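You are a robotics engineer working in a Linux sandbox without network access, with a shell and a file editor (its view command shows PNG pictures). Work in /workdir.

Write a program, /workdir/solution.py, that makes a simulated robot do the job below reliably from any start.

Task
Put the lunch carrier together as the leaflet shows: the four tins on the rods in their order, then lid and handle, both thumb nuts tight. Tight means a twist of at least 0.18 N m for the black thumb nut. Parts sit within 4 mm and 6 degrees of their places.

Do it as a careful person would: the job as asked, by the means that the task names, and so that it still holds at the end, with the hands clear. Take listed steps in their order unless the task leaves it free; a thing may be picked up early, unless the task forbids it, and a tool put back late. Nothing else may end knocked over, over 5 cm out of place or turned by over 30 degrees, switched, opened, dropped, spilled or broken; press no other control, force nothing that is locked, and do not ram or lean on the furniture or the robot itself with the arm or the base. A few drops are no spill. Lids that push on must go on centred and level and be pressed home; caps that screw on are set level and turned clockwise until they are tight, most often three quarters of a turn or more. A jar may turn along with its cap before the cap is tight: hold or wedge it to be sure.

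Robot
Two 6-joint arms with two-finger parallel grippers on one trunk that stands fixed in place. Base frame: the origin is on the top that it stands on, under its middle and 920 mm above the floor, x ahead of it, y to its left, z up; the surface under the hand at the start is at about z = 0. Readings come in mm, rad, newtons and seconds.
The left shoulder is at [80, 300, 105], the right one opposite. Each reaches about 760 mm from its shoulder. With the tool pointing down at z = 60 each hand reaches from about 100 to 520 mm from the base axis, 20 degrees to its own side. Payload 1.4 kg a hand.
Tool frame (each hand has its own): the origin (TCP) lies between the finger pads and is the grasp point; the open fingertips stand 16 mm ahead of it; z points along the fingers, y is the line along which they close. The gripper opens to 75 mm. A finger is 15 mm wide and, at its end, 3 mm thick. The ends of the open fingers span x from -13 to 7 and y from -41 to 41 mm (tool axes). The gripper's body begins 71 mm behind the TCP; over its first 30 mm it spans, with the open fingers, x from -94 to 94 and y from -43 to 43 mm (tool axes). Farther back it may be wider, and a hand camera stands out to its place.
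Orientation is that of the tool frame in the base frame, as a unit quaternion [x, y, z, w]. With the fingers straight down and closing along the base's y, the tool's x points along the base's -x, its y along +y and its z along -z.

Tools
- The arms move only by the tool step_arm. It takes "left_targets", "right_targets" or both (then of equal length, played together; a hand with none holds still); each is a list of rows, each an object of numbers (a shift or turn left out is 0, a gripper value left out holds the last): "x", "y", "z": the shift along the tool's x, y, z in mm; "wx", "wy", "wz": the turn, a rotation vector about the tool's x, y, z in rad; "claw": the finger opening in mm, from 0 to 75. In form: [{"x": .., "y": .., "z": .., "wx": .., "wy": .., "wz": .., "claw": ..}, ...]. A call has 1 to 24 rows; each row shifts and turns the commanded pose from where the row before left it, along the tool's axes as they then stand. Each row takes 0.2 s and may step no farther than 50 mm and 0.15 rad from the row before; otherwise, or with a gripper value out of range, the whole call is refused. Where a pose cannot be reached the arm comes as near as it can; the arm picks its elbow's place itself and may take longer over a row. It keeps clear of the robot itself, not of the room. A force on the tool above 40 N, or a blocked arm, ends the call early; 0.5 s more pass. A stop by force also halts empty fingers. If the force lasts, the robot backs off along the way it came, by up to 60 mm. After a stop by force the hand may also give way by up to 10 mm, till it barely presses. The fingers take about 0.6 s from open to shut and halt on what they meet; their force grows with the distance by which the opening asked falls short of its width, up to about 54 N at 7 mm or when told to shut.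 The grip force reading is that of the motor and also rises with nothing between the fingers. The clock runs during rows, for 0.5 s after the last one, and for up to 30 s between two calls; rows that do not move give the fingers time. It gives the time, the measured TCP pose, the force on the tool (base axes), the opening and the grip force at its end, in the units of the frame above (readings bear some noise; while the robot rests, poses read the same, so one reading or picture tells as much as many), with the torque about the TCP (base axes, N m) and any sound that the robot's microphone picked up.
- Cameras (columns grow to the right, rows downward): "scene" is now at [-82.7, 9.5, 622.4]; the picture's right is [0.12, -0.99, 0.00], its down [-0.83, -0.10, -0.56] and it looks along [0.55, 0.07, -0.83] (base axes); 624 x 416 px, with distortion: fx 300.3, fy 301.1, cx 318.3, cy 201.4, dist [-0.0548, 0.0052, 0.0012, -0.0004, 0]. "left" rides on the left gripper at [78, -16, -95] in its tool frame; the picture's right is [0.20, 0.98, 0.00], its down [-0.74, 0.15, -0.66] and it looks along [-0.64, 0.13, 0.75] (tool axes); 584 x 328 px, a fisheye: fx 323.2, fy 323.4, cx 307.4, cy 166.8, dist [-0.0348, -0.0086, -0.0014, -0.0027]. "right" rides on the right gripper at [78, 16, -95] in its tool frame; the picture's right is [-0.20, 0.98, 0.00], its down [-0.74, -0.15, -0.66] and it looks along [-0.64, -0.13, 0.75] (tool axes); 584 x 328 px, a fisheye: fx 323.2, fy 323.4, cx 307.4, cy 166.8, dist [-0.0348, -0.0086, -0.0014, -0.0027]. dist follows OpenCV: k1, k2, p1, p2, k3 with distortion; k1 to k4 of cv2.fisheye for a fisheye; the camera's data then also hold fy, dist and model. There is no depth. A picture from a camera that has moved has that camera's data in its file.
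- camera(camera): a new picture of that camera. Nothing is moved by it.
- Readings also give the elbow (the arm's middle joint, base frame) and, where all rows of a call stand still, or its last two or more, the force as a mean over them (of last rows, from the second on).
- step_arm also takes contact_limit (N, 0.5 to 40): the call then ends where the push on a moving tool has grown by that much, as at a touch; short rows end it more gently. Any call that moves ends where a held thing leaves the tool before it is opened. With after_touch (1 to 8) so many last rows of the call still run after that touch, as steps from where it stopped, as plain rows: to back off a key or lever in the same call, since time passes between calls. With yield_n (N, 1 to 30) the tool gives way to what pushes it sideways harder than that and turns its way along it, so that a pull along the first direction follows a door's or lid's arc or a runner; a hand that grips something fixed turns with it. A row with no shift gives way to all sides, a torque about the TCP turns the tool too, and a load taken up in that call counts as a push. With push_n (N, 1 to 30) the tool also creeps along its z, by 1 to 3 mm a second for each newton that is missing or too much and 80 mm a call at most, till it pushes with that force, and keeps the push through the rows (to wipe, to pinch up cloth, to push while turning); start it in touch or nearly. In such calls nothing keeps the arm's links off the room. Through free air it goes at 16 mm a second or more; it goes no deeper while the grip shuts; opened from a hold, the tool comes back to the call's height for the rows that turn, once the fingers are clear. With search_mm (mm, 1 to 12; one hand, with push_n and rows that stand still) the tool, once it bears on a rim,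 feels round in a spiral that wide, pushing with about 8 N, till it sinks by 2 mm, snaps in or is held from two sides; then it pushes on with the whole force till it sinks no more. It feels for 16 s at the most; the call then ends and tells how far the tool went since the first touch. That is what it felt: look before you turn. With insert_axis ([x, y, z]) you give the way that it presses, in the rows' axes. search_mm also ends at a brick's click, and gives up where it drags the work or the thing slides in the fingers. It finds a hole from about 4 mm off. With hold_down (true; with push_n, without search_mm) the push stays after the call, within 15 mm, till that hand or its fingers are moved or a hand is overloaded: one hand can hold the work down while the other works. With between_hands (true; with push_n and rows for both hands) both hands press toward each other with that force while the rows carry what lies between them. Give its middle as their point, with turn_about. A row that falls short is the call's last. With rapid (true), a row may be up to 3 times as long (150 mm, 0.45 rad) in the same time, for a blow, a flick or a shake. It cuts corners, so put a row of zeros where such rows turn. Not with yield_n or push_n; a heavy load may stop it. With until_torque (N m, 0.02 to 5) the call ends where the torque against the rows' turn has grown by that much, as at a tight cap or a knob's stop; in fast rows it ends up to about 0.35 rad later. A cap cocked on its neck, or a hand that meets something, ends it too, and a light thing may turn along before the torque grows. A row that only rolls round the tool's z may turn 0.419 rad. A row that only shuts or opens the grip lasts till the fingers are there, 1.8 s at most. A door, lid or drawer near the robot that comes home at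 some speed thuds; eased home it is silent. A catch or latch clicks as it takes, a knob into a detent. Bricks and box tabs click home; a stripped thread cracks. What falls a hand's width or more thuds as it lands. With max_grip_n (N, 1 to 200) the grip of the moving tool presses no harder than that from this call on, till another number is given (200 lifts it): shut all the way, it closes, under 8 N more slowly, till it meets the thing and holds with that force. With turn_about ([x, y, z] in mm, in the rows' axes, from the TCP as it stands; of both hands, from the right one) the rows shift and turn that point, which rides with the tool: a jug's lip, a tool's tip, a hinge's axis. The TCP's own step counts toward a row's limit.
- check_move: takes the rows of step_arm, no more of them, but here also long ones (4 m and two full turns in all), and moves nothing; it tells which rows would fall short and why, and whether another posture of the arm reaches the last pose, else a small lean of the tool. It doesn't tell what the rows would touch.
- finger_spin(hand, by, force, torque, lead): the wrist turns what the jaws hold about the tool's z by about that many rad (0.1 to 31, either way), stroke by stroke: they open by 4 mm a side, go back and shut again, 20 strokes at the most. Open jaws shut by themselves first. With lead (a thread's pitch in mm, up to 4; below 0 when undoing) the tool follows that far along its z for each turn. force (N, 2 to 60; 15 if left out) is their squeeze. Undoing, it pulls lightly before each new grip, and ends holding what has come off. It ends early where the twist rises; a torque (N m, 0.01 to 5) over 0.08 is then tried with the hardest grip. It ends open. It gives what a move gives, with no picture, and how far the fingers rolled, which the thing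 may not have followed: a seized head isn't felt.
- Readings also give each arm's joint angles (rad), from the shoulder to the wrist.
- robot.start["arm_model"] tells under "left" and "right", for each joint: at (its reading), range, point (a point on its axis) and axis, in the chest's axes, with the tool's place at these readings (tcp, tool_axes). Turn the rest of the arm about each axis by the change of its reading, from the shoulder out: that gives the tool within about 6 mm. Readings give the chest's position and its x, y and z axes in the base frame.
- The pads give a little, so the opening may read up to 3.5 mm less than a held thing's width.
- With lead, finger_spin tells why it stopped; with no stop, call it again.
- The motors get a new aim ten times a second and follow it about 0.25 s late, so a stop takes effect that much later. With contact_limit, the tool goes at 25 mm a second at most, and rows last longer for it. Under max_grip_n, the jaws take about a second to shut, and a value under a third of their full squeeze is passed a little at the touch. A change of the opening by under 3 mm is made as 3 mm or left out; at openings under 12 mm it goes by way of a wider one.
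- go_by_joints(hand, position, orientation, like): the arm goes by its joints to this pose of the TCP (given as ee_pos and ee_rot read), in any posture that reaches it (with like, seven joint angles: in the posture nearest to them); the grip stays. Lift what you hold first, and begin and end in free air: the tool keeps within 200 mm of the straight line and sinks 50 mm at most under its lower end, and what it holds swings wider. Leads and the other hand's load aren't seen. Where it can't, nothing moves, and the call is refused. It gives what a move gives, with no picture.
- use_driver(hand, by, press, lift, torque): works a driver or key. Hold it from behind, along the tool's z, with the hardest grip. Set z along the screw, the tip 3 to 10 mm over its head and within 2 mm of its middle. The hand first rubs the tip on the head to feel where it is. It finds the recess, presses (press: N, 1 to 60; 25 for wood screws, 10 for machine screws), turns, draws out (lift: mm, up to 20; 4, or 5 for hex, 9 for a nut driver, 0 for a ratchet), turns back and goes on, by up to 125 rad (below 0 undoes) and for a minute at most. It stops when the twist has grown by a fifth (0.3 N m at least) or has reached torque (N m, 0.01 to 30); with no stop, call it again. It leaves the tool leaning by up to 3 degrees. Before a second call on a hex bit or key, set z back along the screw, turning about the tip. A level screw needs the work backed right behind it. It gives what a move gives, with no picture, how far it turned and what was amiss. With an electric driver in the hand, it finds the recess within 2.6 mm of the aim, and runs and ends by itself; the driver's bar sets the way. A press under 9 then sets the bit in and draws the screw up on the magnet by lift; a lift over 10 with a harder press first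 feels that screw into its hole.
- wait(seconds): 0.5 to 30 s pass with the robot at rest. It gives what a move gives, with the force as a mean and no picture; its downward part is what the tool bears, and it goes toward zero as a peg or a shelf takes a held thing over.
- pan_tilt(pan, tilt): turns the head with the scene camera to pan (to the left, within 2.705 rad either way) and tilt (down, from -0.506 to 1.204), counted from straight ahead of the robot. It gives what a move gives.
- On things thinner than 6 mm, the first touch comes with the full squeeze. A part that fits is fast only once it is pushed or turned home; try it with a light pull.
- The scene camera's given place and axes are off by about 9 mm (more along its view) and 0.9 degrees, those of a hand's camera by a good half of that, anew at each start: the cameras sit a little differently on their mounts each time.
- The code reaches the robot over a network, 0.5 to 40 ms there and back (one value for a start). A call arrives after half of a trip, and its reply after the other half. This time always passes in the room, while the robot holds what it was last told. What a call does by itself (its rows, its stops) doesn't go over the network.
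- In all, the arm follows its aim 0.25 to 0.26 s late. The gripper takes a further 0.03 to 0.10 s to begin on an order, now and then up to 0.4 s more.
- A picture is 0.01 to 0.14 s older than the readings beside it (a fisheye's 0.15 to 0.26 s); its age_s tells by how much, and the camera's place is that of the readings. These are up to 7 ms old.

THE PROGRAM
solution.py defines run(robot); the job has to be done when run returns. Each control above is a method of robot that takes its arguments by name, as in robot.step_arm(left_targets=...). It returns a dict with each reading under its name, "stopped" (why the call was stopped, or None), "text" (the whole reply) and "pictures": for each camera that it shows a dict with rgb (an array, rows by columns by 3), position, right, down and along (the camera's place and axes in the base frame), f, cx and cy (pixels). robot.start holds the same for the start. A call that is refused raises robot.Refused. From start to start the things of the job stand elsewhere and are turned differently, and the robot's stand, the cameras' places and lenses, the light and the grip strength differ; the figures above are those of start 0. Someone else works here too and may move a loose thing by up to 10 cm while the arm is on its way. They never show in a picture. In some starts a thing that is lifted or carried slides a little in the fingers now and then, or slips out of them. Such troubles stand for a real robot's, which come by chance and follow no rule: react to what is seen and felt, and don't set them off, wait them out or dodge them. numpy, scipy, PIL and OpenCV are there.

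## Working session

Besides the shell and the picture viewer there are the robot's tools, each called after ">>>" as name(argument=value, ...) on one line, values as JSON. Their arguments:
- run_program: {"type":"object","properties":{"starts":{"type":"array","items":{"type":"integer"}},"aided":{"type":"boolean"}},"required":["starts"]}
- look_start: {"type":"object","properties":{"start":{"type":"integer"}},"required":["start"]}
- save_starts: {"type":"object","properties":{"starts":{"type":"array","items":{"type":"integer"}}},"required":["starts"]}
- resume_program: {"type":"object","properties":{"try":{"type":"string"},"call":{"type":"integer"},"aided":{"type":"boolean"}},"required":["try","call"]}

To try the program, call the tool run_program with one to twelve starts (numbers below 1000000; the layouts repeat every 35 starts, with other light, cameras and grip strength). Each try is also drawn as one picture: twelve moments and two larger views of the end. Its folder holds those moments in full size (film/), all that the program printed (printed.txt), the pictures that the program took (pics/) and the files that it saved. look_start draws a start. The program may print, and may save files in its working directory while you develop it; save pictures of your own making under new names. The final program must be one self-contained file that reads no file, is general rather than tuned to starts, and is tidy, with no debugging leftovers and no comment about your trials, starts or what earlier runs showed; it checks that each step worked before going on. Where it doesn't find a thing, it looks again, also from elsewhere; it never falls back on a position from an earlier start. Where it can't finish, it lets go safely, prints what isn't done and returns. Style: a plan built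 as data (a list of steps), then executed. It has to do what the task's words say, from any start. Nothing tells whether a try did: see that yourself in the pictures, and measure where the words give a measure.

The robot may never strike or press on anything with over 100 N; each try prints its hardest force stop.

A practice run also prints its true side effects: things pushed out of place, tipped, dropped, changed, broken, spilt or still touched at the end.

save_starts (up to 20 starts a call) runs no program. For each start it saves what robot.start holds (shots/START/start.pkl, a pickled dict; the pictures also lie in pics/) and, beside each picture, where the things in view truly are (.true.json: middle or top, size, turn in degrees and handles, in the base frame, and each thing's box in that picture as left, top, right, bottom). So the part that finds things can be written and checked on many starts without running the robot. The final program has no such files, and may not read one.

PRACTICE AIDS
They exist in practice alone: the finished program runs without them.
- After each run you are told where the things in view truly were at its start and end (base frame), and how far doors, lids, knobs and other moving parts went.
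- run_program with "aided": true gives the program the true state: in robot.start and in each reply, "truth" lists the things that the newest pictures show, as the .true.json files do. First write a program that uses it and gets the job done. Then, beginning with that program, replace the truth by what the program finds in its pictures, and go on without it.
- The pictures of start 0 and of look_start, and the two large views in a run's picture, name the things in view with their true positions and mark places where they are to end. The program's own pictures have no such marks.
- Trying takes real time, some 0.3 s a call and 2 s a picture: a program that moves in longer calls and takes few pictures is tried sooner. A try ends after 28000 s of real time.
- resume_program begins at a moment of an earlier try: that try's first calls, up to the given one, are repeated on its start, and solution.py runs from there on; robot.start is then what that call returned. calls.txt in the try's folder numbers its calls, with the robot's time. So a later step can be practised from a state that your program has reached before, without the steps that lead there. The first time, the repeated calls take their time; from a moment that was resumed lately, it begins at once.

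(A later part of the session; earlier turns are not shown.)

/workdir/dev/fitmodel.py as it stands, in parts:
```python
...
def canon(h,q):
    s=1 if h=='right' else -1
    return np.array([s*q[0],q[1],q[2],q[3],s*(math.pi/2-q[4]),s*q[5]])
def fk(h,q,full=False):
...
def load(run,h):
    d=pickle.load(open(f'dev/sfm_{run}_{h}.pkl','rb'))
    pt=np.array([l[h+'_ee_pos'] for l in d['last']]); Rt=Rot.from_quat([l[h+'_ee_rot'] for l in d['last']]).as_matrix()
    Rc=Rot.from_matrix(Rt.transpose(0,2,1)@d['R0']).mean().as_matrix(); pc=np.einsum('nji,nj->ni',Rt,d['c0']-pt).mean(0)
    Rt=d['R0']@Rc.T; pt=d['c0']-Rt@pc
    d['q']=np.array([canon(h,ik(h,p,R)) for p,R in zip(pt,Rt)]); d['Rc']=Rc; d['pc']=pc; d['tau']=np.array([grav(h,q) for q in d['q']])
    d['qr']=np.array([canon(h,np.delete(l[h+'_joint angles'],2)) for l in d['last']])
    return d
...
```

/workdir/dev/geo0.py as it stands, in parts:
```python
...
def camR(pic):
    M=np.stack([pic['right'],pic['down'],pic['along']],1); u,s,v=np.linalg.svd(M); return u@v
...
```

View /workdir/start0/pics/000_scene.png

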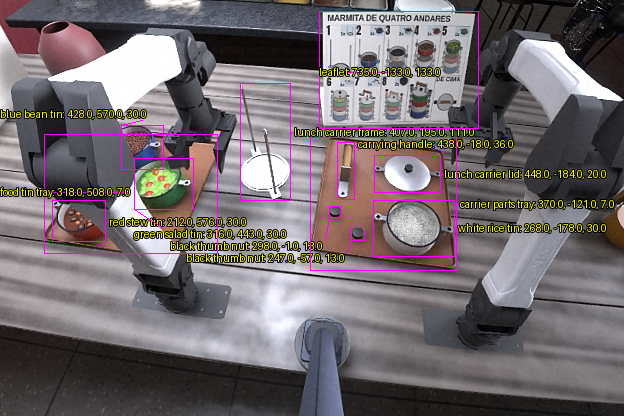

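```bash
cd /workdir; ls runs/004_start0/pics runs/007_start3/pics runs/008_start3/pics | grep -v json | tr '\n' ' '; cat dev/mont.py dev/crop.py; cat shots/0/pics/000_scene.true.json | head -c 3000
```

```text
runs/004_start0/pics: 000_left.png 000_right.png 000_scene.png 004_left.png 006_left.png 007_scene.png 009_left.png 011_left.png 013_left.png 016_left.png 018_left.png 020_left.png 022_left.png 026_right.png 028_right.png 030_right.png 033_right.png 035_right.png 037_right.png 039_right.png 042_right.png 044_right.png 046_right.png 047_scene.png  runs/007_start3/pics: 000_left.png 000_right.png 000_scene.png 007_left.png 009_left.png 012_left.png 013_right.png 015_left.png 016_right.png 019_left.png 020_right.png 022_left.png 023_right.png 026_left.png 027_right.png 034_left.png 040_left.png 042_left.png 044_left.png 047_left.png 048_right.png 050_left.png 051_right.png 054_right.png 057_left.png  runs/008_start3/pics: 000_left.png 000_right.png 000_scene.png 007_left.png 009_left.png 012_left.png 014_left.png 015_right.png 018_left.png 019_right.png 021_right.png 025_left.png 030_right.png 031_scene.png 033_right.png 034_scene.png 036_right.png 037_scene.png 039_right.png 040_scene.png 043_right.png 044_scene.png 047_right.png 048_scene.png 050_right.png 051_scene.png 053_right.png 054_scene.png import sys, cv2, numpy as np, os
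# usage: mont.py out cols scale files...
out,cols,sc=sys.argv[1],int(sys.argv[2]),float(sys.argv[3]); fs=sys.argv[4:]
ims=[]
for f in fs:
    im=cv2.imread(f); im=cv2.resize(im,(int(584*sc),int(328*sc)),interpolation=cv2.INTER_CUBIC if sc>1 else cv2.INTER_AREA)
    cv2.putText(im,os.path.basename(f)[:-4],(4,16),0,.55,(0,255,255),1); ims.append(im)
while len(ims)%cols: ims.append(np.zeros_like(ims[0]))
cv2.imwrite(out,np.vstack([np.hstack(ims[i:i+cols]) for i in range(0,len(ims),cols)]))
import sys, cv2, numpy as np
# crop.py out cols size  file:cx:cy:half ...   (images turned upright if file ends with ^)
out,cols,size=sys.argv[1],int(sys.argv[2]),int(sys.argv[3]); ims=[]
for a in sys.argv[4:]:
    f,cx,cy,h=a.split(':'); cx,cy,h=float(cx),float(cy),float(h)
    im=cv2.imread(f); s=size/(2*h)
    M=np.array([[s,0,-s*(cx-h)],[0,s,-s*(cy-h)]])
    c=cv2.warpAffine(im,M,(size,size),flags=cv2.INTER_CUBIC)
    st=10 if h<=60 else 20
    for u in range(int((cx-h)//st+1)*st,int(cx+h),st): cv2.line(c,(int(s*(u-cx+h)),0),(int(s*(u-cx+h)),6),(0,255,255)); cv2.putText(c,str(u),(int(s*(u-cx+h))-10,16),0,.35,(0,255,255))
    for u in range(int((cy-h)//st+1)*st,int(cy+h),st): cv2.line(c,(0,int(s*(u-cy+h))),(6,int(s*(u-cy+h))),(0,255,255)); cv2.putText(c,str(u),(8,int(s*(u-cy+h))+4),0,.35,(0,255,255))
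    ims.append(c)
while len(ims)%cols: ims.append(np.zeros_like(ims[0]))
cv2.imwrite(out,np.vstack([np.hstack(ims[i:i+cols]) for i in range(0,len(ims),cols)]))
{"time_s": 0.0, "things": [{"name": "lunch carrier frame", "centre": [407.0, 195.0, 111.0], "size": [186.0, 132.0, 222.0], "yaw": 31.0, "tilt": 0, "foot_top_z": [0.0, 222.0], "box": [240, 83, 290, 200]}, {"name": "blue bean tin", "centre": [428.0, 570.0, 30.0], "size": [178.0, 122.0, 52.0], "yaw": -90.0, "tilt": 0, "foot_top_z": [4.0, 56.0], "box": [121, 125, 163, 169]}, {"name": "white rice tin", "centre": [268.0, -178.0, 30.0], "size": [178.0, 122.0, 52.0], "yaw": -95.0, "tilt": 0, "foot_top_z": [4.0, 56.0], "box": [373, 200, 454, 256]}, {"name": "red stew tin", "centre": [212.0, 576.0, 30.0], "size": [178.0, 122.0, 52.0], "yaw": -94.0, "tilt": 0, "foot_top_z": [4.0, 56.0], "box": [52, 200, 105, 241]}, {"name": "green salad tin", "centre": [316.0, 443.0, 30.0], "size": [178.0, 122.0, 52.0], "yaw": -92.0, "tilt": 0, "foot_top_z": [4.0, 56.0], "box": [134, 158, 193, 209]}, {"name": "lunch carrier lid", "centre": [448.0, -184.0, 20.0], "size": [178.0, 124.0, 31.0], "yaw": -89.0, "tilt": 0, "foot_top_z": [4.0, 35.0], "box": [374, 155, 440, 192]}, {"name": "carrying handle", "centre": [438.0, -18.0, 36.0], "size": [184.0, 24.0, 63.0], "yaw": -2.0, "tilt": 0, "foot_top_z": [4.0, 67.0], "box": [337, 142, 354, 199]}, {"name": "black thumb nut", "centre": [298.0, -1.0, 13.0], "size": [27.0, 27.0, 18.0], "yaw": 88.0, "tilt": 0, "foot_top_z": [4.0, 22.0], "box": [329, 206, 341, 217]}, {"name": "black thumb nut", "centre": [247.0, -57.0, 13.0], "size": [27.0, 27.0, 18.0], "yaw": 88.0, "tilt": 0, "foot_top_z": [4.0, 22.0], "box": [351, 227, 364, 240]}, {"name": "carrier parts tray", "centre": [370.0, -121.0, 7.0], "size": [330.0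, 360.0, 14.0], "yaw": -92.0, "tilt": 0, "foot_top_z": [0.0, 14.0], "box": [310, 137, 456, 270]}, {"name": "food tin tray", "centre": [318.0, 508.0, 7.0], "size": [330.0, 360.0, 14.0], "yaw": -92.0, "tilt": 0, "foot_top_z": [0.0, 14.0], "box": [44, 134, 217, 253]}, {"name": "leaflet", "centre": [735.0, -133.0, 133.0], "size": [420.0, 193.0, 265.0], "yaw": -80.0, "tilt": 0, "foot_top_z": [0.0, 265.0], "box": [319, 11, 478, 128]}]}
```

```bash
cd /workdir; P=runs/004_start0/pics; python3 dev/mont.py dev/m1.png 3 1 $P/004_left.png $P/006_left.png $P/009_left.png $P/011_left.png $P/016_left.png $P/020_left.png $P/026_right.png $P/028_right.png $P/033_right.png $P/037_right.png $P/042_right.png $P/046_right.png; P=runs/007_start3/pics; python3 dev/mont.py dev/m2.png 3 1 $P/007_left.png $P/009_left.png $P/012_left.png $P/013_right.png $P/015_left.png $P/016_right.png $P/020_right.png $P/022_left.png $P/023_right.png; P=runs/008_start3/pics; python3 dev/mont.py dev/m3.png 3 1 $P/030_right.png $P/033_right.png $P/036_right.png $P/039_right.png $P/043_right.png $P/047_right.png $P/050_right.png $P/053_right.png $P/034_scene.png
```

```text
(no output)
```

View /workdir/dev/m1.png

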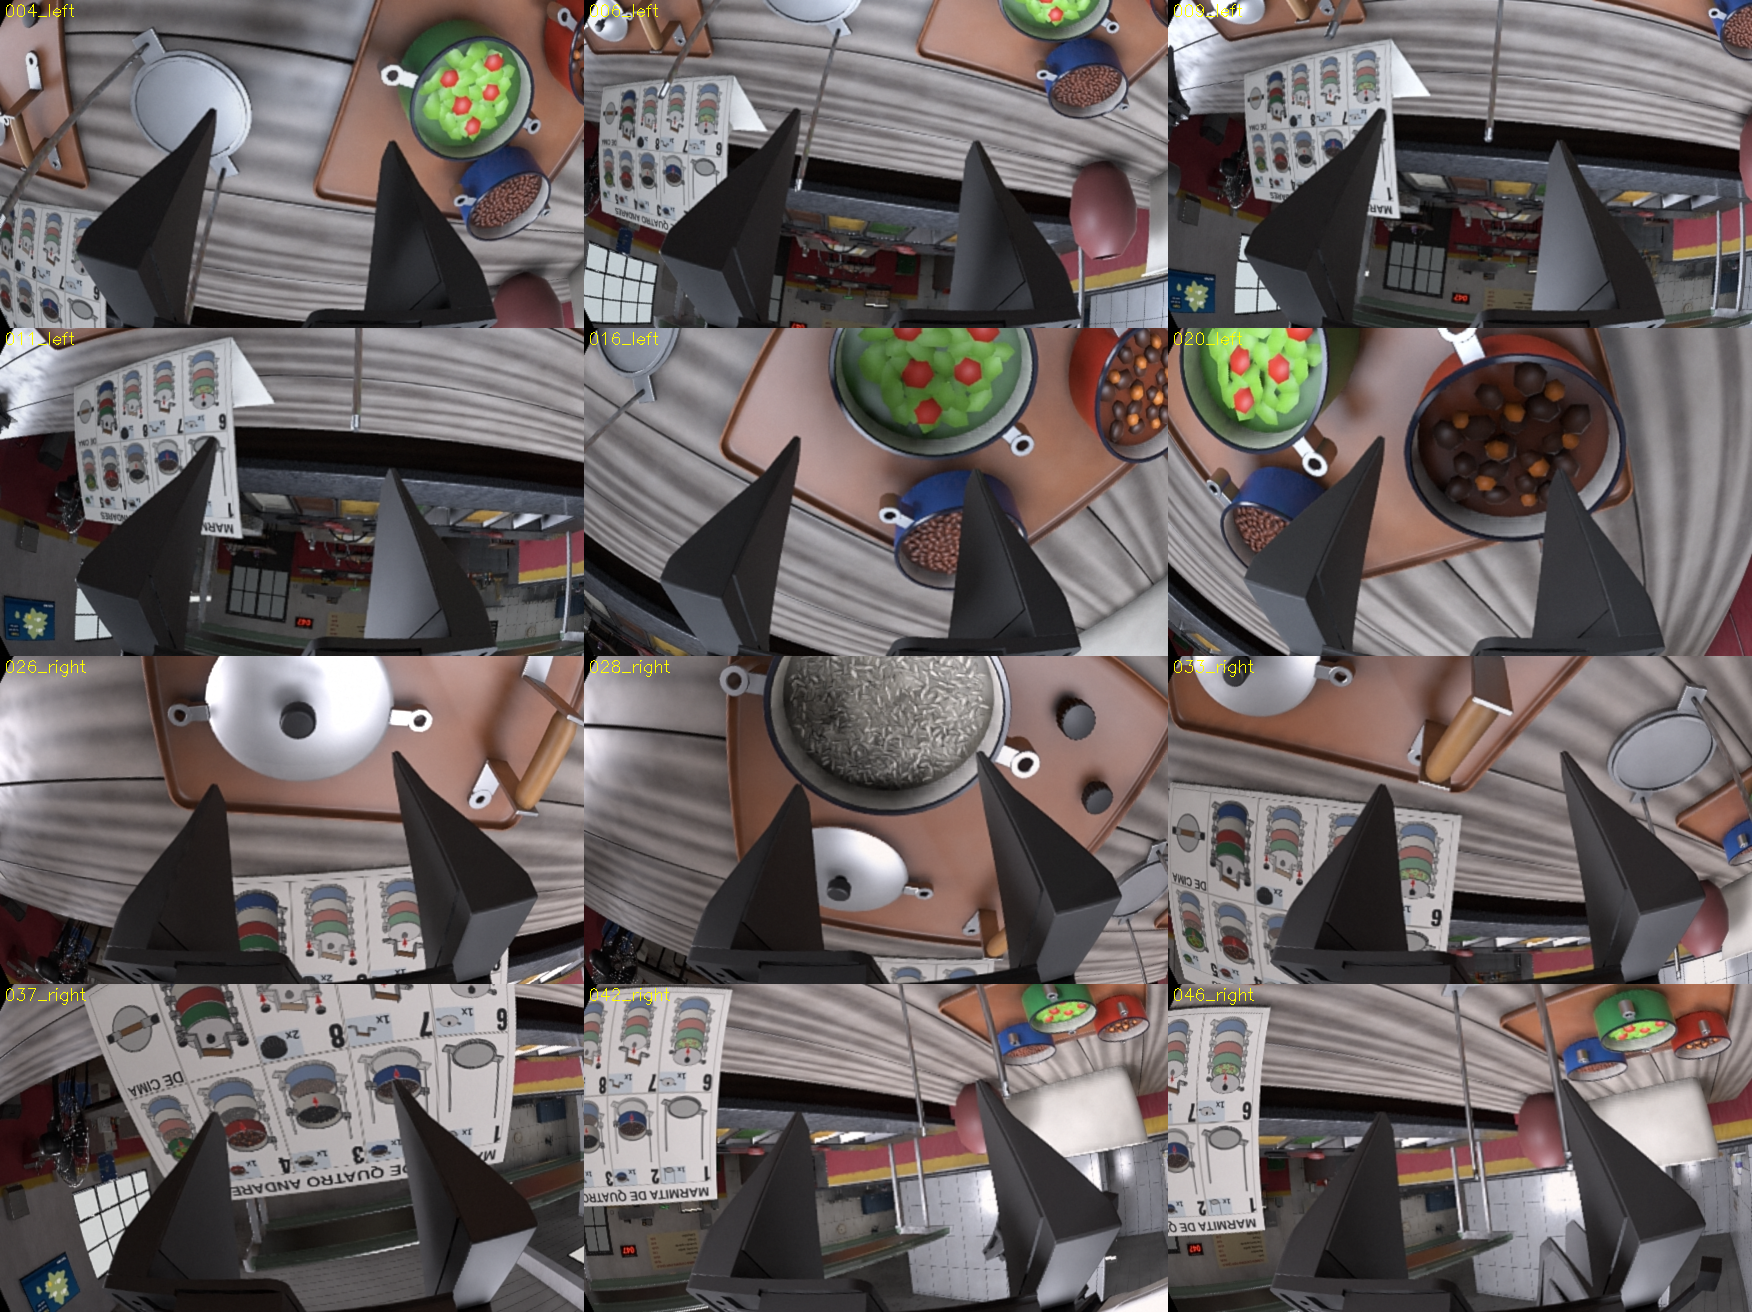

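View /workdir/dev/m2.png

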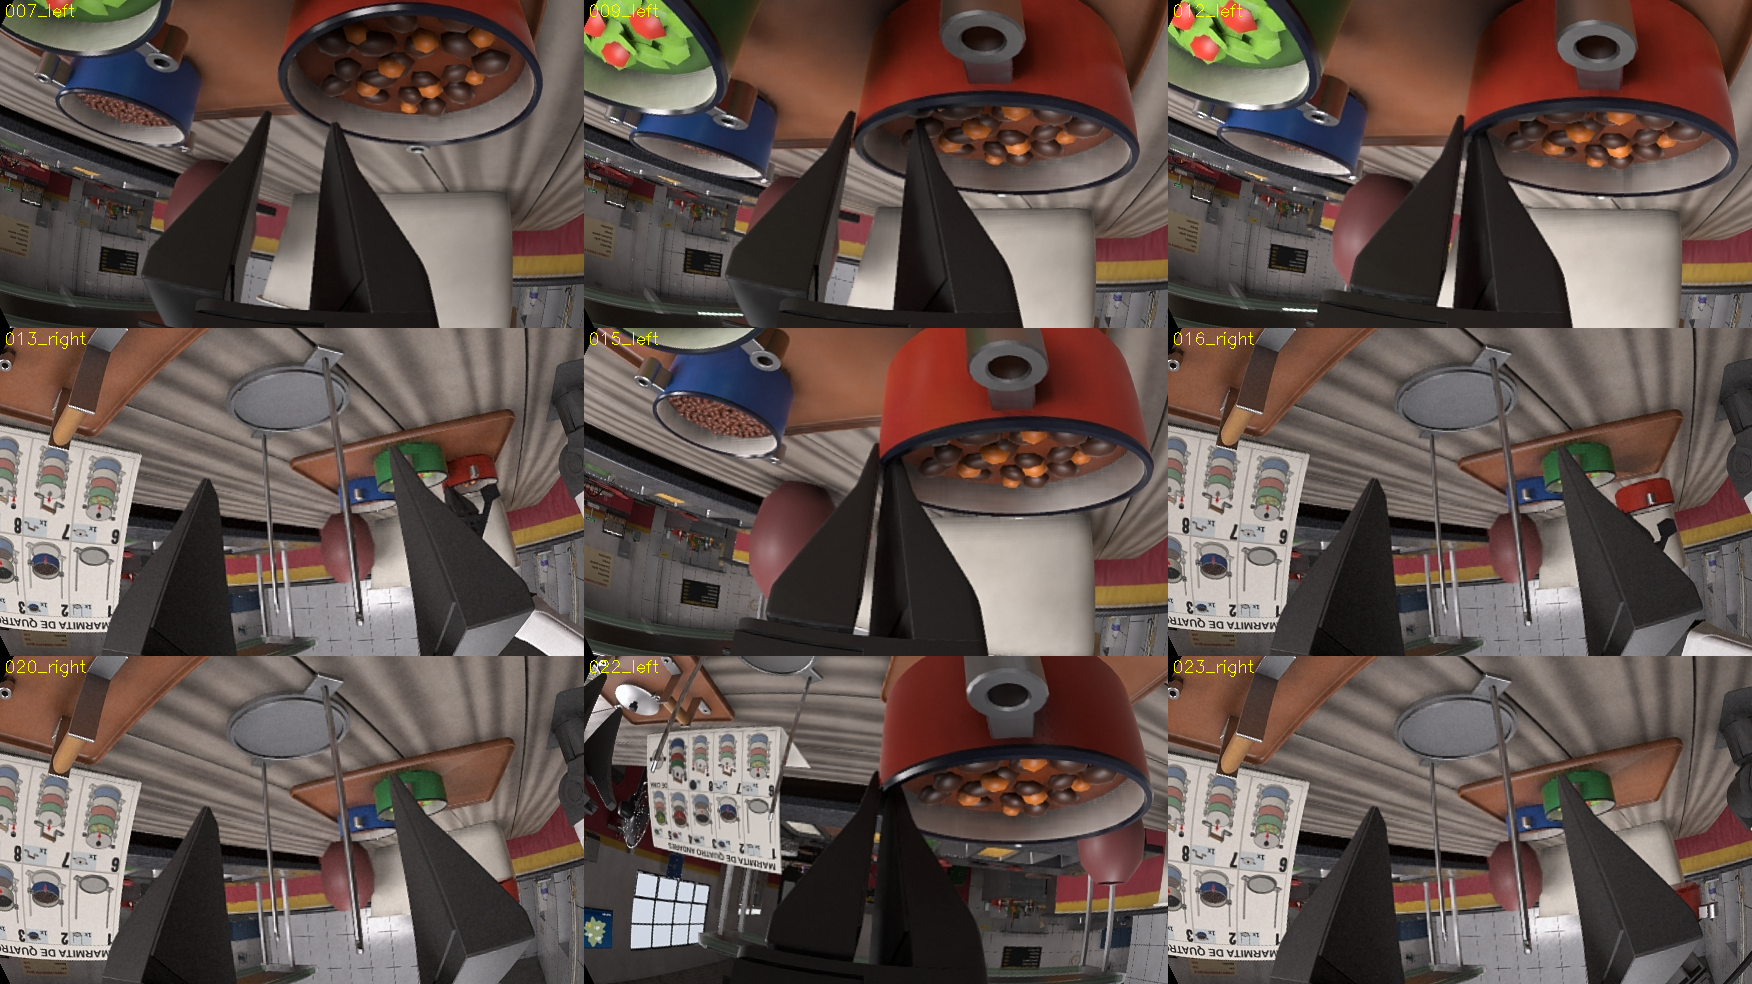

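View /workdir/dev/m3.png

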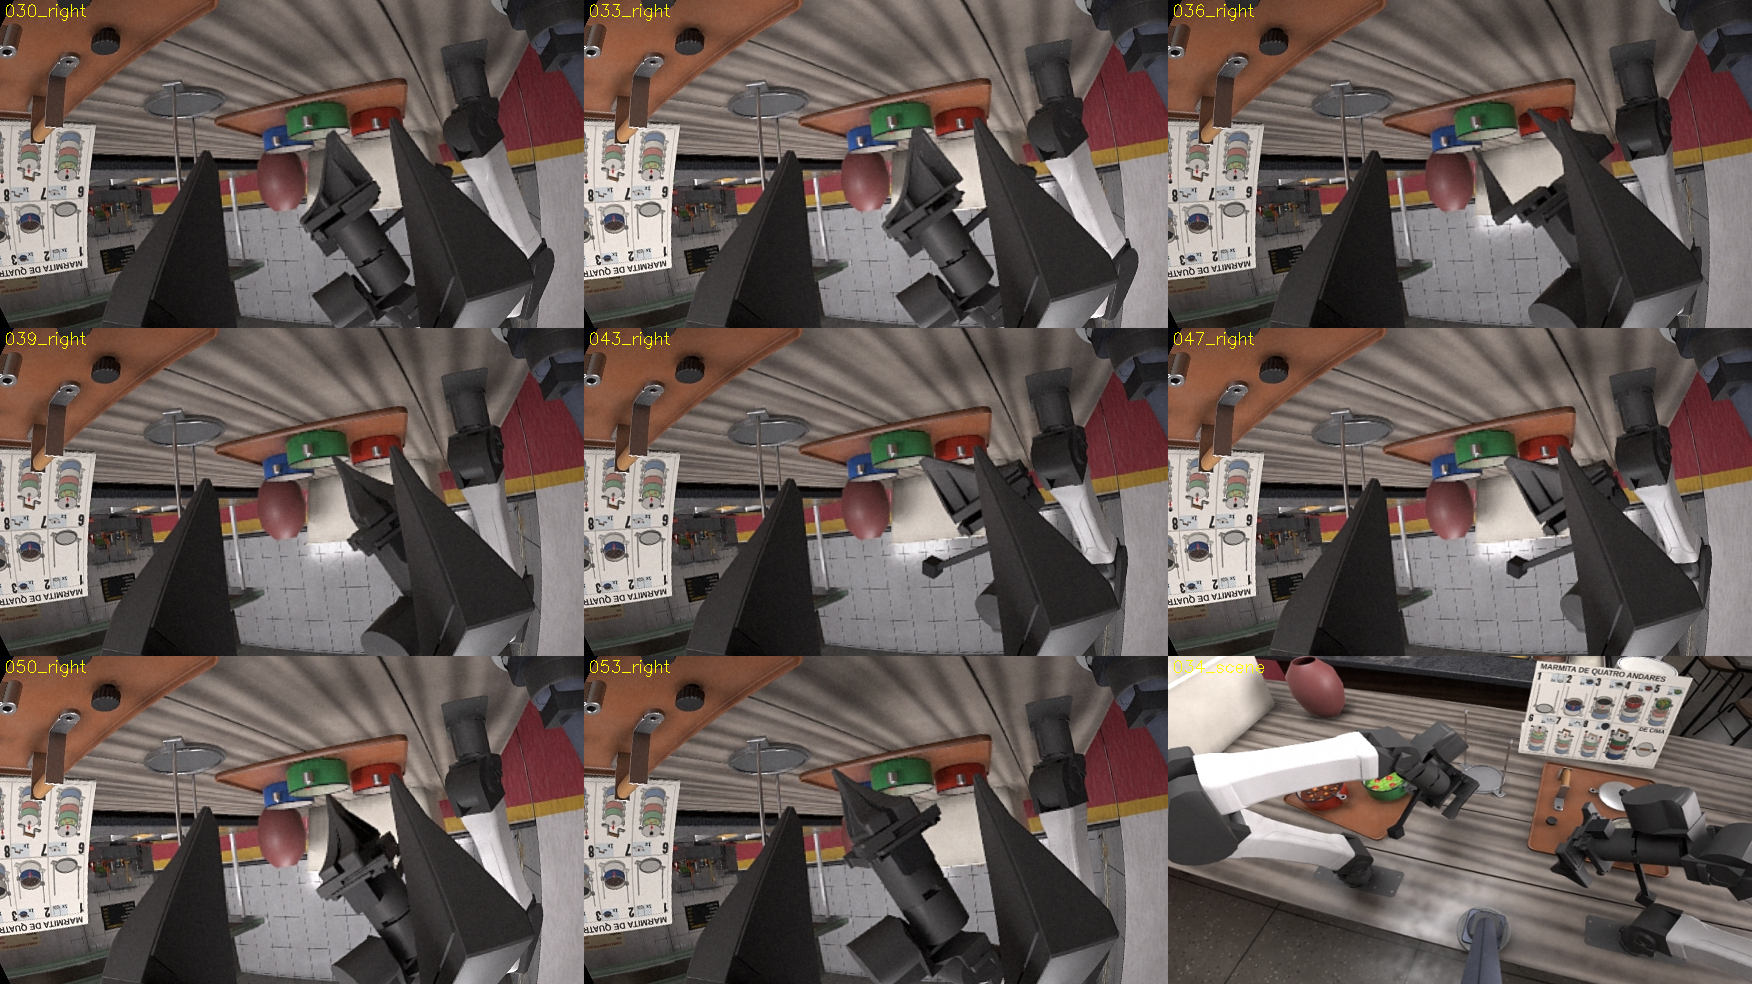

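```bash
cd /workdir; cat > dev/lay.py <<'E'
import json, numpy as np, cv2, math, glob
def things(s):
    T={}
    for f in sorted(glob.glob(f'shots/{s}/pics/*.true.json'),key=lambda f:'scene' not in f):
        for t in json.load(open(f))['things']:
            k=t['name']
            if 'nut' in k:
                if any('nut' in n and np.allclose(u['centre'],t['centre'],atol=2) for n,u in T.items()): continue
                k+=str(sum('nut' in n for n in T))
            T.setdefault(k,t)
    return T
def rect(t):
    a=math.radians(t['yaw']); R=np.array([[math.cos(a),-math.sin(a)],[math.sin(a),math.cos(a)]])
    return np.array([[1,1],[1,-1],[-1,-1],[-1,1]])*np.array(t['size'][:2])/2@R.T+t['centre'][:2]
if __name__=='__main__':
    ims=[]
    for s in range(35):
        T=things(s); im=np.full((230,330,3),255,np.uint8); f=lambda p:np.round(np.stack([190-np.array(p)[...,1]/4.5,200-np.array(p)[...,0]/4.5],-1)).astype(np.int32)
        for k,t in T.items():
            col={'blue':(255,0,0),'red ':(0,0,255),'gree':(0,160,0),'whit':(160,160,160)}.get(k[:4],(0,0,0))
            if k.endswith(('tin','lid','frame')):
                cv2.circle(im,tuple(f(t['centre'][:2])),14,col,1); u=80*np.array([math.cos(math.radians(t['yaw'])),math.sin(math.radians(t['yaw']))])
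                for g in (1,-1): cv2.circle(im,tuple(f(t['centre'][:2]+g*u)),2,col,-1)
            else: cv2.polylines(im,[f(rect(t))],True,(0,120,220) if 'tray' in k else col)
        for y in (300,-300): cv2.circle(im,tuple(f([60,y])),9,(0,0,0),-1)
        cv2.circle(im,tuple(f([-30,0])),10,(0,0,0),1); cv2.drawMarker(im,tuple(f([250,150])),(255,0,255),0,8)
        cv2.putText(im,str(s),(3,14),0,.5,(0,0,0)); ims.append(im)
        r=rect(T['carrier parts tray']); l=rect(T['food tin tray']) if 'food tin tray' in T else r*0
        print(s,T['lunch carrier frame']['centre'][:2],T['lunch carrier frame']['yaw'],'R',T['carrier parts tray']['centre'][:2],T['carrier parts tray']['yaw'],'xmin %.0f ymax %.0f'%(r[:,0].min(),r[:,1].max()),'L xmin %.0f ymin %.0f'%(l[:,0].min(),l[:,1].min()))
    ims.append(ims[0]*0)
    cv2.imwrite('dev/m1.png',np.vstack([np.hstack(ims[i:i+6]) for i in range(0,36,6)]))
E
python3 dev/lay.py; python3 dev/kin.py | sed -n 7,18p
```

```text
0 [407.0, 195.0] 31.0 R [370.0, -121.0] -92.0 xmin 184 ymax 50 L xmin 132 ymin 337
1 [359.0, 202.0] -85.0 R [368.0, -79.0] -90.0 xmin 188 ymax 86 L xmin 218 ymin 322
2 [397.0, 87.0] -90.0 R [354.0, -225.0] -98.0 xmin 153 ymax -37 L xmin 140 ymin 224
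3 [400.0, 87.0] -151.0 R [412.0, -217.0] -90.0 xmin 232 ymax -52 L xmin 159 ymin 224
4 [422.0, 159.0] -3.0 R [330.0, -150.0] -100.0 xmin 124 ymax 44 L xmin 195 ymin 249
5 [355.0, 94.0] -6.0 R [379.0, -234.0] -99.0 xmin 175 ymax -43 L xmin 204 ymin 229
6 [420.0, 72.0] 163.0 R [346.0, -217.0] -89.0 xmin 163 ymax -49 L xmin 200 ymin 231
7 [406.0, 222.0] 40.0 R [356.0, -113.0] -98.0 xmin 155 ymax 75 L xmin 151 ymin 354
8 [358.0, 242.0] 141.0 R [329.0, -59.0] -89.0 xmin 146 ymax 109 L xmin 60 ymin 370
9 [395.0, 152.0] -110.0 R [365.0, -154.0] -92.0 xmin 179 ymax 17 L xmin 175 ymin 278
10 [345.0, 215.0] -95.0 R [390.0, -94.0] -91.0 xmin 207 ymax 74 L xmin 177 ymin 346
11 [396.0, 92.0] -92.0 R [337.0, -196.0] -92.0 xmin 151 ymax -25 L xmin 221 ymin 215
12 [347.0, 106.0] 11.0 R [380.0, -189.0] -93.0 xmin 192 ymax -15 L xmin 161 ymin 234
13 [412.0, 109.0] -6.0 R [373.0, -233.0] -100.0 xmin 167 ymax -39 L xmin 177 ymin 207
14 [354.0, 83.0] -94.0 R [370.0, -233.0] -101.0 xmin 162 ymax -37 L xmin 171 ymin 218
15 [346.0, 119.0] 8.0 R [354.0, -227.0] -107.0 xmin 134 ymax -17 L xmin 147 ymin 239
16 [403.0, 74.0] -83.0 R [362.0, -235.0] -99.0 xmin 158 ymax -44 L xmin 192 ymin 209
17 [413.0, 123.0] -9.0 R [358.0, -158.0] -89.0 xmin 175 ymax 10 L xmin 163 ymin 256
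18 [295.0, 42.0] 90.0 R [369.0, -258.0] -90.0 xmin 189 ymax -93 L xmin 163 ymin 188
19 [288.0, 254.0] -180.0 R [364.0, -79.0] -90.0 xmin 184 ymax 86 L xmin 90 ymin 373
20 [285.0, 223.0] 166.0 R [308.0, -63.0] -88.0 xmin 122 ymax 108 L xmin 102 ymin 366
21 [437.0, 118.0] -4.0 R [349.0, -238.0] -97.0 xmin 150 ymax -52 L xmin 124 ymin 219
22 [375.0, 124.0] -1.0 R [320.0, -135.0] -89.0 xmin 137 ymax 33 L xmin 171 ymin 233
23 [438.0, 47.0] 101.0 R [369.0, -289.0] -72.0 xmin 147 ymax -76 L xmin 225 ymin 170
24 [432.0, 107.0] -88.0 R [341.0, -196.0] -84.0 xmin 145 ymax -13 L xmin 245 ymin 233
25 [415.0, 161.0] -159.0 R [397.0, -187.0] -89.0 xmin 214 ymax -19 L xmin 147 ymin 278
26 [343.0, 71.0] -76.0 R [395.0, -235.0] -94.0 xmin 204 ymax -58 L xmin 173 ymin 234
27 [336.0, 95.0] -172.0 R [356.0, -191.0] -85.0 xmin 162 ymax -11 L xmin 219 ymin 237
28 [401.0, 122.0] -13.0 R [379.0, -189.0] -102.0 xmin 169 ymax 10 L xmin 119 ymin 227
29 [352.0, 190.0] -80.0 R [379.0, -127.0] -79.0 xmin 171 ymax 69 L xmin 186 ymin 309
30 [385.0, 96.0] -90.0 R [354.0, -240.0] -74.0 xmin 135 ymax -32 L xmin 141 ymin 242
31 [406.0, 149.0] 89.0 R [352.0, -185.0] -86.0 xmin 161 ymax -8 L xmin 148 ymin 275
32 [378.0, 61.0] -16.0 R [366.0, -262.0] -88.0 xmin 180 ymax -91 L xmin 184 ymin 168
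33 [391.0, 105.0] -27.0 R [346.0, -191.0] -88.0 xmin 160 ymax -20 L xmin 157 ymin 264
34 [354.0, 215.0] 90.0 R [339.0, -102.0] -101.0 xmin 131 ymax 94 L xmin 187 ymin 330
    (array([ 80.   , 300.019,   0.   ]), array([-0.,  1.,  0.]))
    (array([ 80.   , 300.019,   0.   ]), array([0., 0., 0.]))
    (array([ 79.998, 299.928, 264.056]), array([-0.,  1., -0.]))
    (array([324.99 , 300.024, 323.967]), array([-0.,  1., -0.]))
    (array([364.512, 299.961, 250.055]), array([ 1.,  0., -0.]))
    (array([325.034, 299.988, 214.763]), array([ 0., -0.,  1.]))
   chk [0.147 0.417 0.003]
0 right [ 280.995 -299.99    83.793] [-1.  0.  0.  0.  1. -0. -0. -0. -1.]
    (array([  60. , -300. ,  -40.9]), array([0., 0., 1.]))
    (array([  80.   , -299.977,    0.   ]), array([0., 1., 0.]))
    (array([  80.   , -299.977,    0.   ]), array([0., 0., 0.]))
    (array([  79.943, -299.998,  264.021]), array([0., 1., 0.]))
```

View /workdir/dev/m1.png

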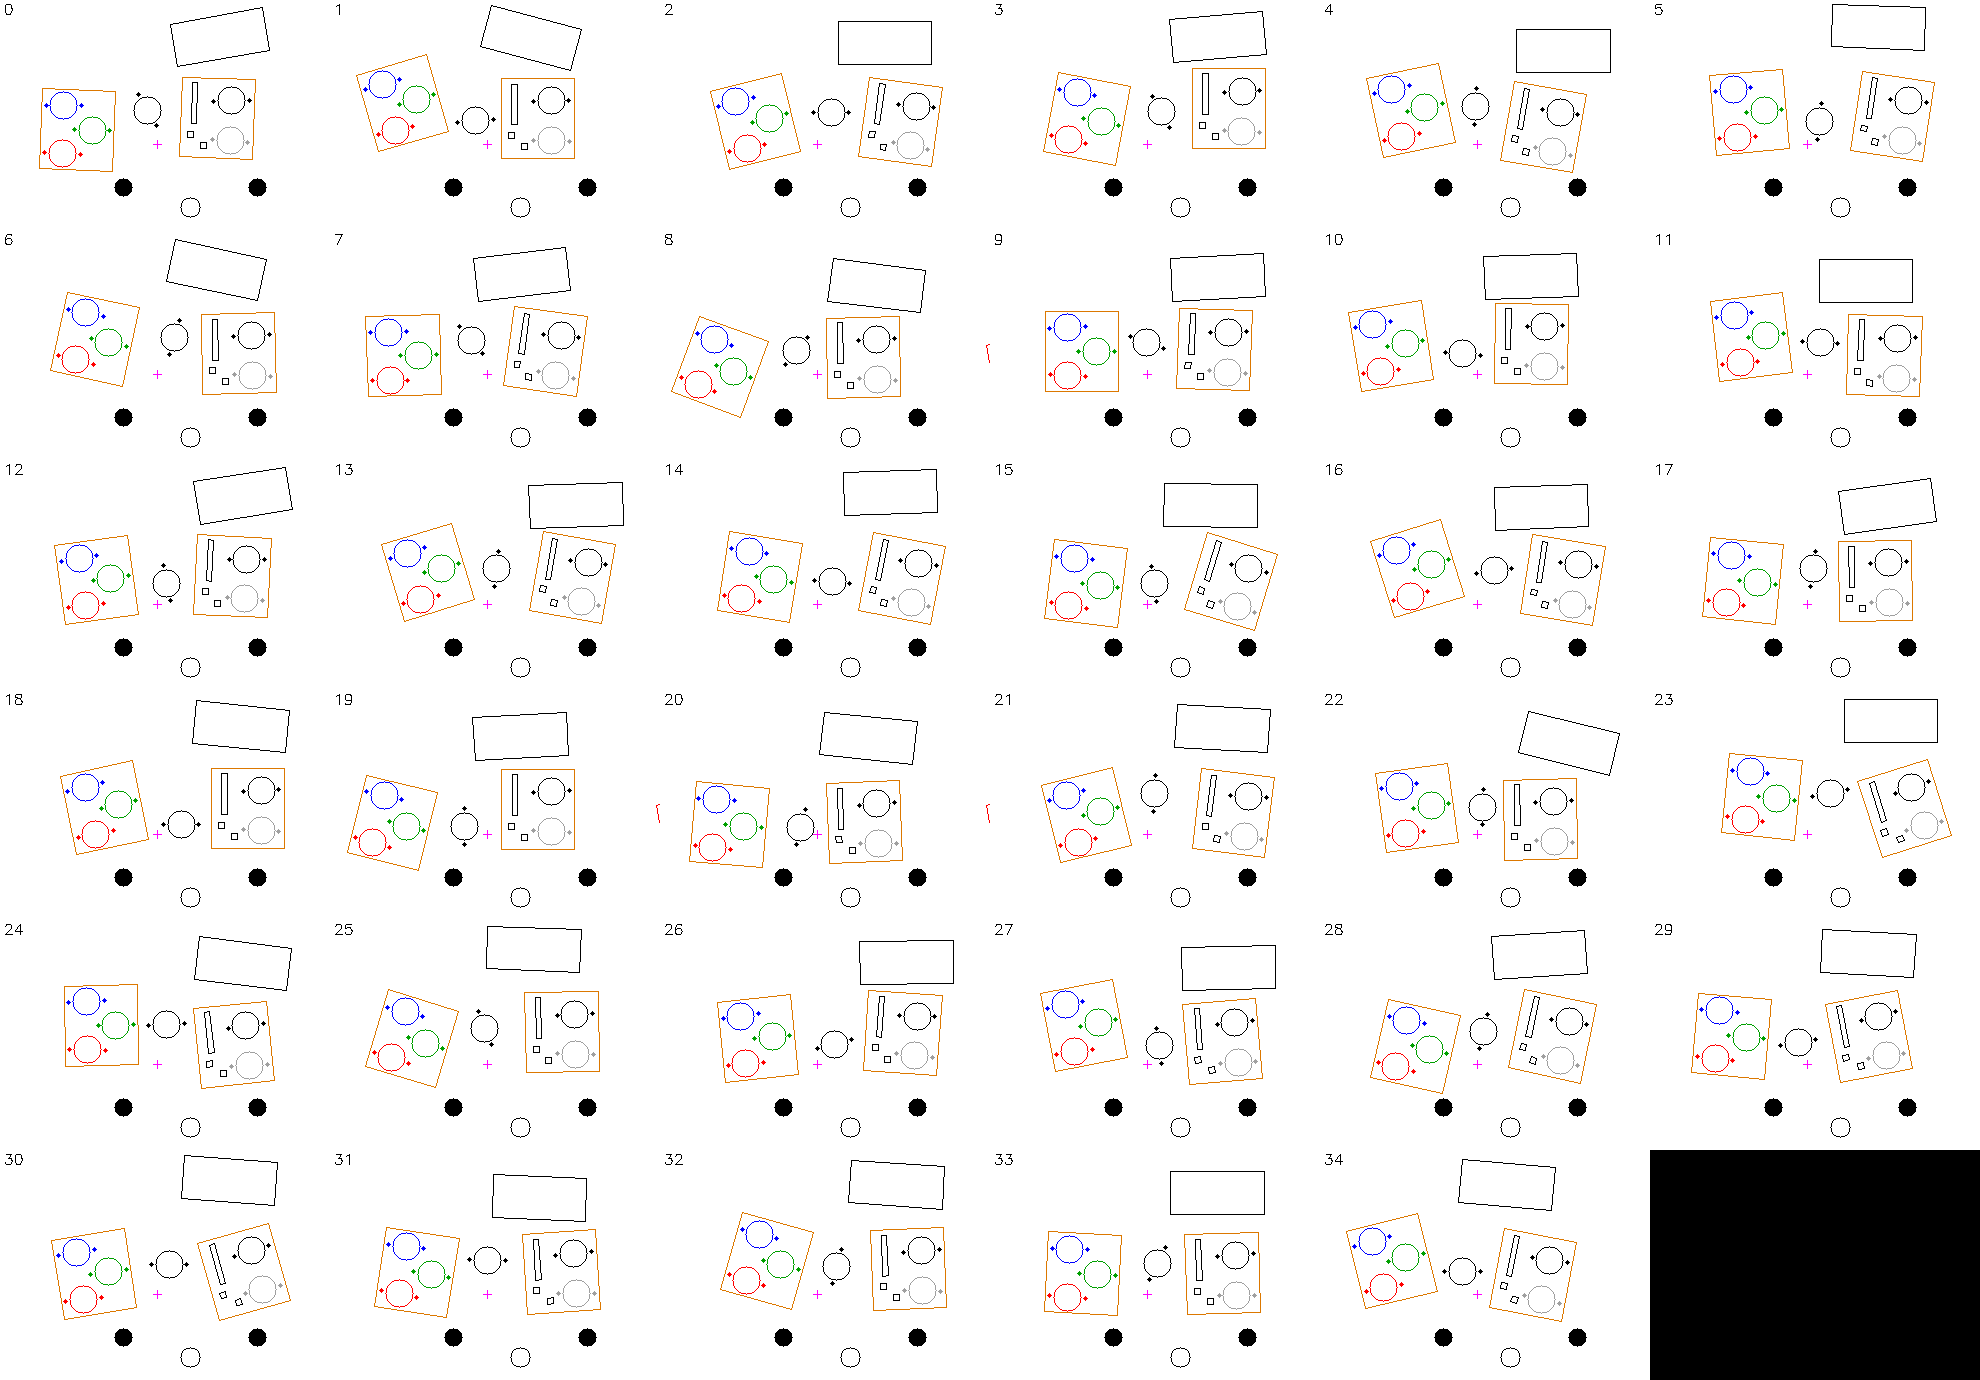

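```bash
cd /workdir; cat > dev/t1.py <<'E'
from fitmodel import *
from geo0 import camR
np.set_printoptions(precision=4,suppress=True,linewidth=200)
for run in ('005_start3','005_start5','005_start42'):
    L=pickle.load(open(f'runs/{run}/log.pkl','rb'))
    for h in ('left','right'):
        E=[l for l in L if l['cam']==h and l['tag'] in('cal','rep')]
        pt=np.array([l['last'][h+'_ee_pos'] for l in E]); Rt=Rot.from_quat([l['last'][h+'_ee_rot'] for l in E]).as_matrix()
        qr=np.array([canon(h,np.delete(l['last'][h+'_joint angles'],2)) for l in E]); F=[fk(h,q) for q in qr]; pf=np.array([f[0] for f in F]); Rf=np.array([f[1] for f in F])
        R0=np.array([camR(l['pictures'][h]) for l in E]); c0=np.array([l['pictures'][h]['position'] for l in E])
        Rc=Rot.from_matrix(Rt.transpose(0,2,1)@R0).mean().as_matrix(); Rp=R0@Rc.T
        rv=lambda A,B:np.degrees(Rot.from_matrix(A@B.transpose(0,2,1)).as_rotvec())
        print(run,h,'Rc rotvec',Rot.from_matrix(Rc).as_rotvec(),'rot ee-pic',rv(Rt,Rp).std(0),'fk-pic',rv(Rf,Rp).mean(0),rv(Rf,Rp).std(0),'fk-ee',rv(Rf,Rt).std(0))
        A=np.concatenate([Rp,np.tile(np.eye(3),(len(E),1,1))],2).reshape(-1,6)
        x=np.linalg.lstsq(A,(c0-pt).ravel(),rcond=None)[0]; y=np.linalg.lstsq(A,(c0-pf).ravel(),rcond=None)[0]
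        print('    ee-fk',(pt-pf).mean(0),(pt-pf).std(0),'pic-ee',x,((c0-pt).ravel()-A@x).std(),'pic-fk',y,((c0-pf).ravel()-A@y).std())
print(E[3]['last']['text']); print(E[3]['pictures'][h]['position'],E[3]['pictures'][h]['along'],E[3]['last'][h+'_ee_pos'],E[3]['last'][h+'_ee_rot'],E[3]['last'][h+'_joint angles'])
E
python3 dev/t1.py
```

```text
005_start3 left Rc rotvec [-0.599  -0.4881  1.303 ] rot ee-pic [0.0502 0.06   0.0491] fk-pic [ 0.0382 -0.0296  0.0081] [0.0414 0.0663 0.0499] fk-ee [0.0647 0.0826 0.0645]
    ee-fk [-0.0114 -0.0168 -0.0019] [0.2297 0.2554 0.268 ] pic-ee [ 77.8483 -16.0482 -94.9907  -0.5888   0.8788   0.62  ] 0.17340924941794056 pic-fk [ 77.7676 -16.0875 -94.8328  -0.7079   0.8897   0.7247] 0.23708231109888256
005_start3 right Rc rotvec [-0.5144 -0.6326  1.6891] rot ee-pic [0.0476 0.0496 0.0559] fk-pic [ 0.0244 -0.0186  0.0142] [0.0412 0.0555 0.0555] fk-ee [0.0604 0.0683 0.0716]
    ee-fk [0.0047 0.0312 0.0563] [0.2052 0.2339 0.3051] pic-ee [ 77.762   16.1833 -94.9781  -0.2088   0.0524  -1.1929] 0.14892485383472875 pic-fk [ 77.7358  16.1268 -94.9173  -0.2536   0.1177  -1.1021] 0.2416567876264651
005_start5 left Rc rotvec [-0.5995 -0.4866  1.3033] rot ee-pic [0.0602 0.0523 0.0504] fk-pic [ 0.0251 -0.0575  0.0167] [0.067  0.0568 0.048 ] fk-ee [0.0527 0.0654 0.0634]
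    ee-fk [ 0.003  -0.0269  0.0669] [0.2221 0.2343 0.2545] pic-ee [ 77.7727 -16.1889 -94.9443   0.9131  -0.4015   0.5308] 0.1573998116980371 pic-fk [ 77.7933 -16.2642 -94.9901   0.9308  -0.384    0.5502] 0.2378551419069139
005_start5 right Rc rotvec [-0.5141 -0.6315  1.689 ] rot ee-pic [0.0596 0.0491 0.0528] fk-pic [ 0.0086 -0.0731  0.0085] [0.056  0.0533 0.0495] fk-ee [0.0562 0.0721 0.0658]
    ee-fk [-0.0034 -0.0277  0.0507] [0.2265 0.1849 0.2889] pic-ee [ 77.7679  16.1259 -94.9386   0.0798  -0.0735  -1.1238] 0.1562953805856191 pic-fk [ 77.7907  16.1024 -94.8784   0.0593  -0.0796  -1.0232] 0.24990779221811465
005_start42 left Rc rotvec [-0.5996 -0.4876  1.304 ] rot ee-pic [0.0503 0.0429 0.0485] fk-pic [ 0.0018 -0.0295  0.0071] [0.0506 0.0502 0.0374] fk-ee [0.0703 0.0674 0.0553]
    ee-fk [-0.0043 -0.0342 -0.0175] [0.19   0.2178 0.221 ] pic-ee [ 77.8248 -16.1863 -94.9687   1.5942  -0.0963   0.9024] 0.16575209083059178 pic-fk [ 77.8931 -16.1528 -95.0501   1.6638  -0.1372   0.8393] 0.2077015841423353
005_start42 right Rc rotvec [-0.5146 -0.6322  1.6898] rot ee-pic [0.0475 0.0422 0.0487] fk-pic [-0.014  -0.026   0.0132] [0.0462 0.0467 0.0485] fk-ee [0.0655 0.0562 0.0663]
    ee-fk [-0.0239 -0.0341  0.0355] [0.1769 0.2526 0.28  ] pic-ee [ 77.7645  16.1725 -94.9681   0.2803   0.0426  -1.6726] 0.14899797409657758 pic-fk [ 77.8104  16.1538 -95.1522   0.3598   0.0114  -1.7839] 0.24078618960100942
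time_s: 25.7
left_ee_pos: [301.2, 400.3, 302.2]
left_ee_rot: [-0.158, 0.93, 0.057, 0.326]
left_force: [1.0, 0.8, 0.6]
left_mean force: [1.21, 0.83, 1.06]
left_torque: [0.06, -0.05, -0.03]
left_opening: 75.1
left_gripper_force: 0.1
left_joint angles: [-0.414, -0.274, 0.0, 1.408, 1.333, 1.525, -0.061]
left_elbow: [13.0, 279.3, 359.1]
right_ee_pos: [255.5, -201.1, 178.6]
right_ee_rot: [-0.294, 0.943, -0.081, 0.134]
right_force: [-0.6, -0.5, -0.6]
right_mean force: [-0.57, -1.37, -1.64]
right_torque: [0.01, -0.02, 0.07]
right_opening: 75.1
right_gripper_force: 0.1
right_joint angles: [0.649, -0.208, 0.0, 1.799, 1.349, 1.813, 0.019]
right_elbow: [33.1, -321.1, 363.1]
chest position: [-0.2, 0.0, 104.9]
chest axes: [[1.0, 0.0, 0.0], [0.0, 1.0, 0.0], [0.0, 0.0, 1.0]]
head pan, tilt: [0.12, 1.0]
[ 157.3 -225.5  247.6] [ 0.8057  0.2049 -0.5557] [255.5, -201.1, 178.6] [-0.294, 0.943, -0.081, 0.134] [0.649, -0.208, 0.0, 1.799, 1.349, 1.813, 0.019]
```

```bash
cd /workdir; cat dev/fm3.py dev/steps.py; tail -45 runs/006_start23/printed.txt | cut -c1-170 | grep -v '^$' | head -50; ls runs/006_start23
```

```text
from fitmodel import *
import cv2
def jac(h,q):
    p,R,P,A=fk(h,q,True); return np.vstack([np.cross(A,p-P).T,A.T])
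data=[]
for run in ('005_start3','005_start5','005_start42'):
    for h in ('left','right'):
        d=load(run,h); one=np.ones(len(d['q']))
        pc=np.array([78,-16 if h=='left' else 16,-95.])
        T=[fk(h,q) for q in d['qr']]; pf=np.array([t[0] for t in T]); Rf=np.array([t[1] for t in T])
        off=(d['c0']-pf-Rf@pc).mean(0); Rt=d['R0']@d['Rc'].T; pt=d['c0']-off-Rt@pc
        d['q']=np.array([canon(h,ik(h,p,R)) for p,R in zip(pt,Rt)]); d['pc']=pc
        print('dq',np.degrees((d['q']-d['qr']).std(0)))
        W=np.array([np.r_[np.array(l[h+'_mean force'])/1000,l[h+'_torque']] for l in d['last']])
        tq=np.array([jac(h,q).T@w for q,w in zip(d['q'],W)]); print('tq',tq.std(0))
        off=[(j,one) for j in range(1,6)]; gr=[(j,d['tau'][:,j]) for j in range(1,5)]
        x,a,b=fit(d,h,off+gr,'base')
        fit(d,h,off+gr+[(j,tq[:,j]) for j in range(6)],'tq')
        fit(d,h,off+gr+[(j,np.tanh(tq[:,j]/(.3 if j<3 else .05))) for j in range(6)]+[(j,np.tanh(d['tau'][:,j]/(.3 if j<3 else .05))) for j in (1,3,4,5)],'sign')
        for i in range(len(one)):
            if d['cnt'][i]>100:
                q=d['q'][i]; p,R,P,A=fk(h,q,True); c=p+R@pc
                J=np.vstack([np.cross(A,c-P).T/.3,A.T/.0005]); dq=np.linalg.lstsq(J,np.r_[b[i]/.3,a[i]/.0005])[0]
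                data.append(np.r_[np.degrees(dq),tq[i],d['tau'][i]])
data=np.array(data); im=np.full((600,1800,3),255,np.uint8)
for j in range(6):
    for r in range(2):
        x=data[:,6+6*r+j]; x=(x-x.mean()*r)/(np.abs(x-x.mean()*r).max()+1e-6)
        cv2.rectangle(im,(300*j,300*r),(300*j+300,300*r+300),(0,0,0))
        for u,v in zip(x,data[:,j]): cv2.circle(im,(int(300*j+150+140*u),int(300*r+150-v*300)),2,(200,0,0),-1)
cv2.imwrite('dev/m1.png',im)
from fitmodel import *
import glob
q0,out=pickle.load(open(sorted(glob.glob('runs/*/steps.pkl'))[-1],'rb'))
for i,(tag,t,q,qr,(p,R),F,T) in enumerate(out):
    if tag=='step' and i%2: continue
    print(f'{tag} {t:5.1f} cmd {np.degrees(q-q0)[0]:5.2f} got',np.degrees(qr-q0) if tag not in('down','top') else np.degrees(qr-q),'e',np.round(p-fk('left',q)[0],1),F)
calls.txt
film
film.png
pics
printed.txt
solution.py
steps.pkl
```

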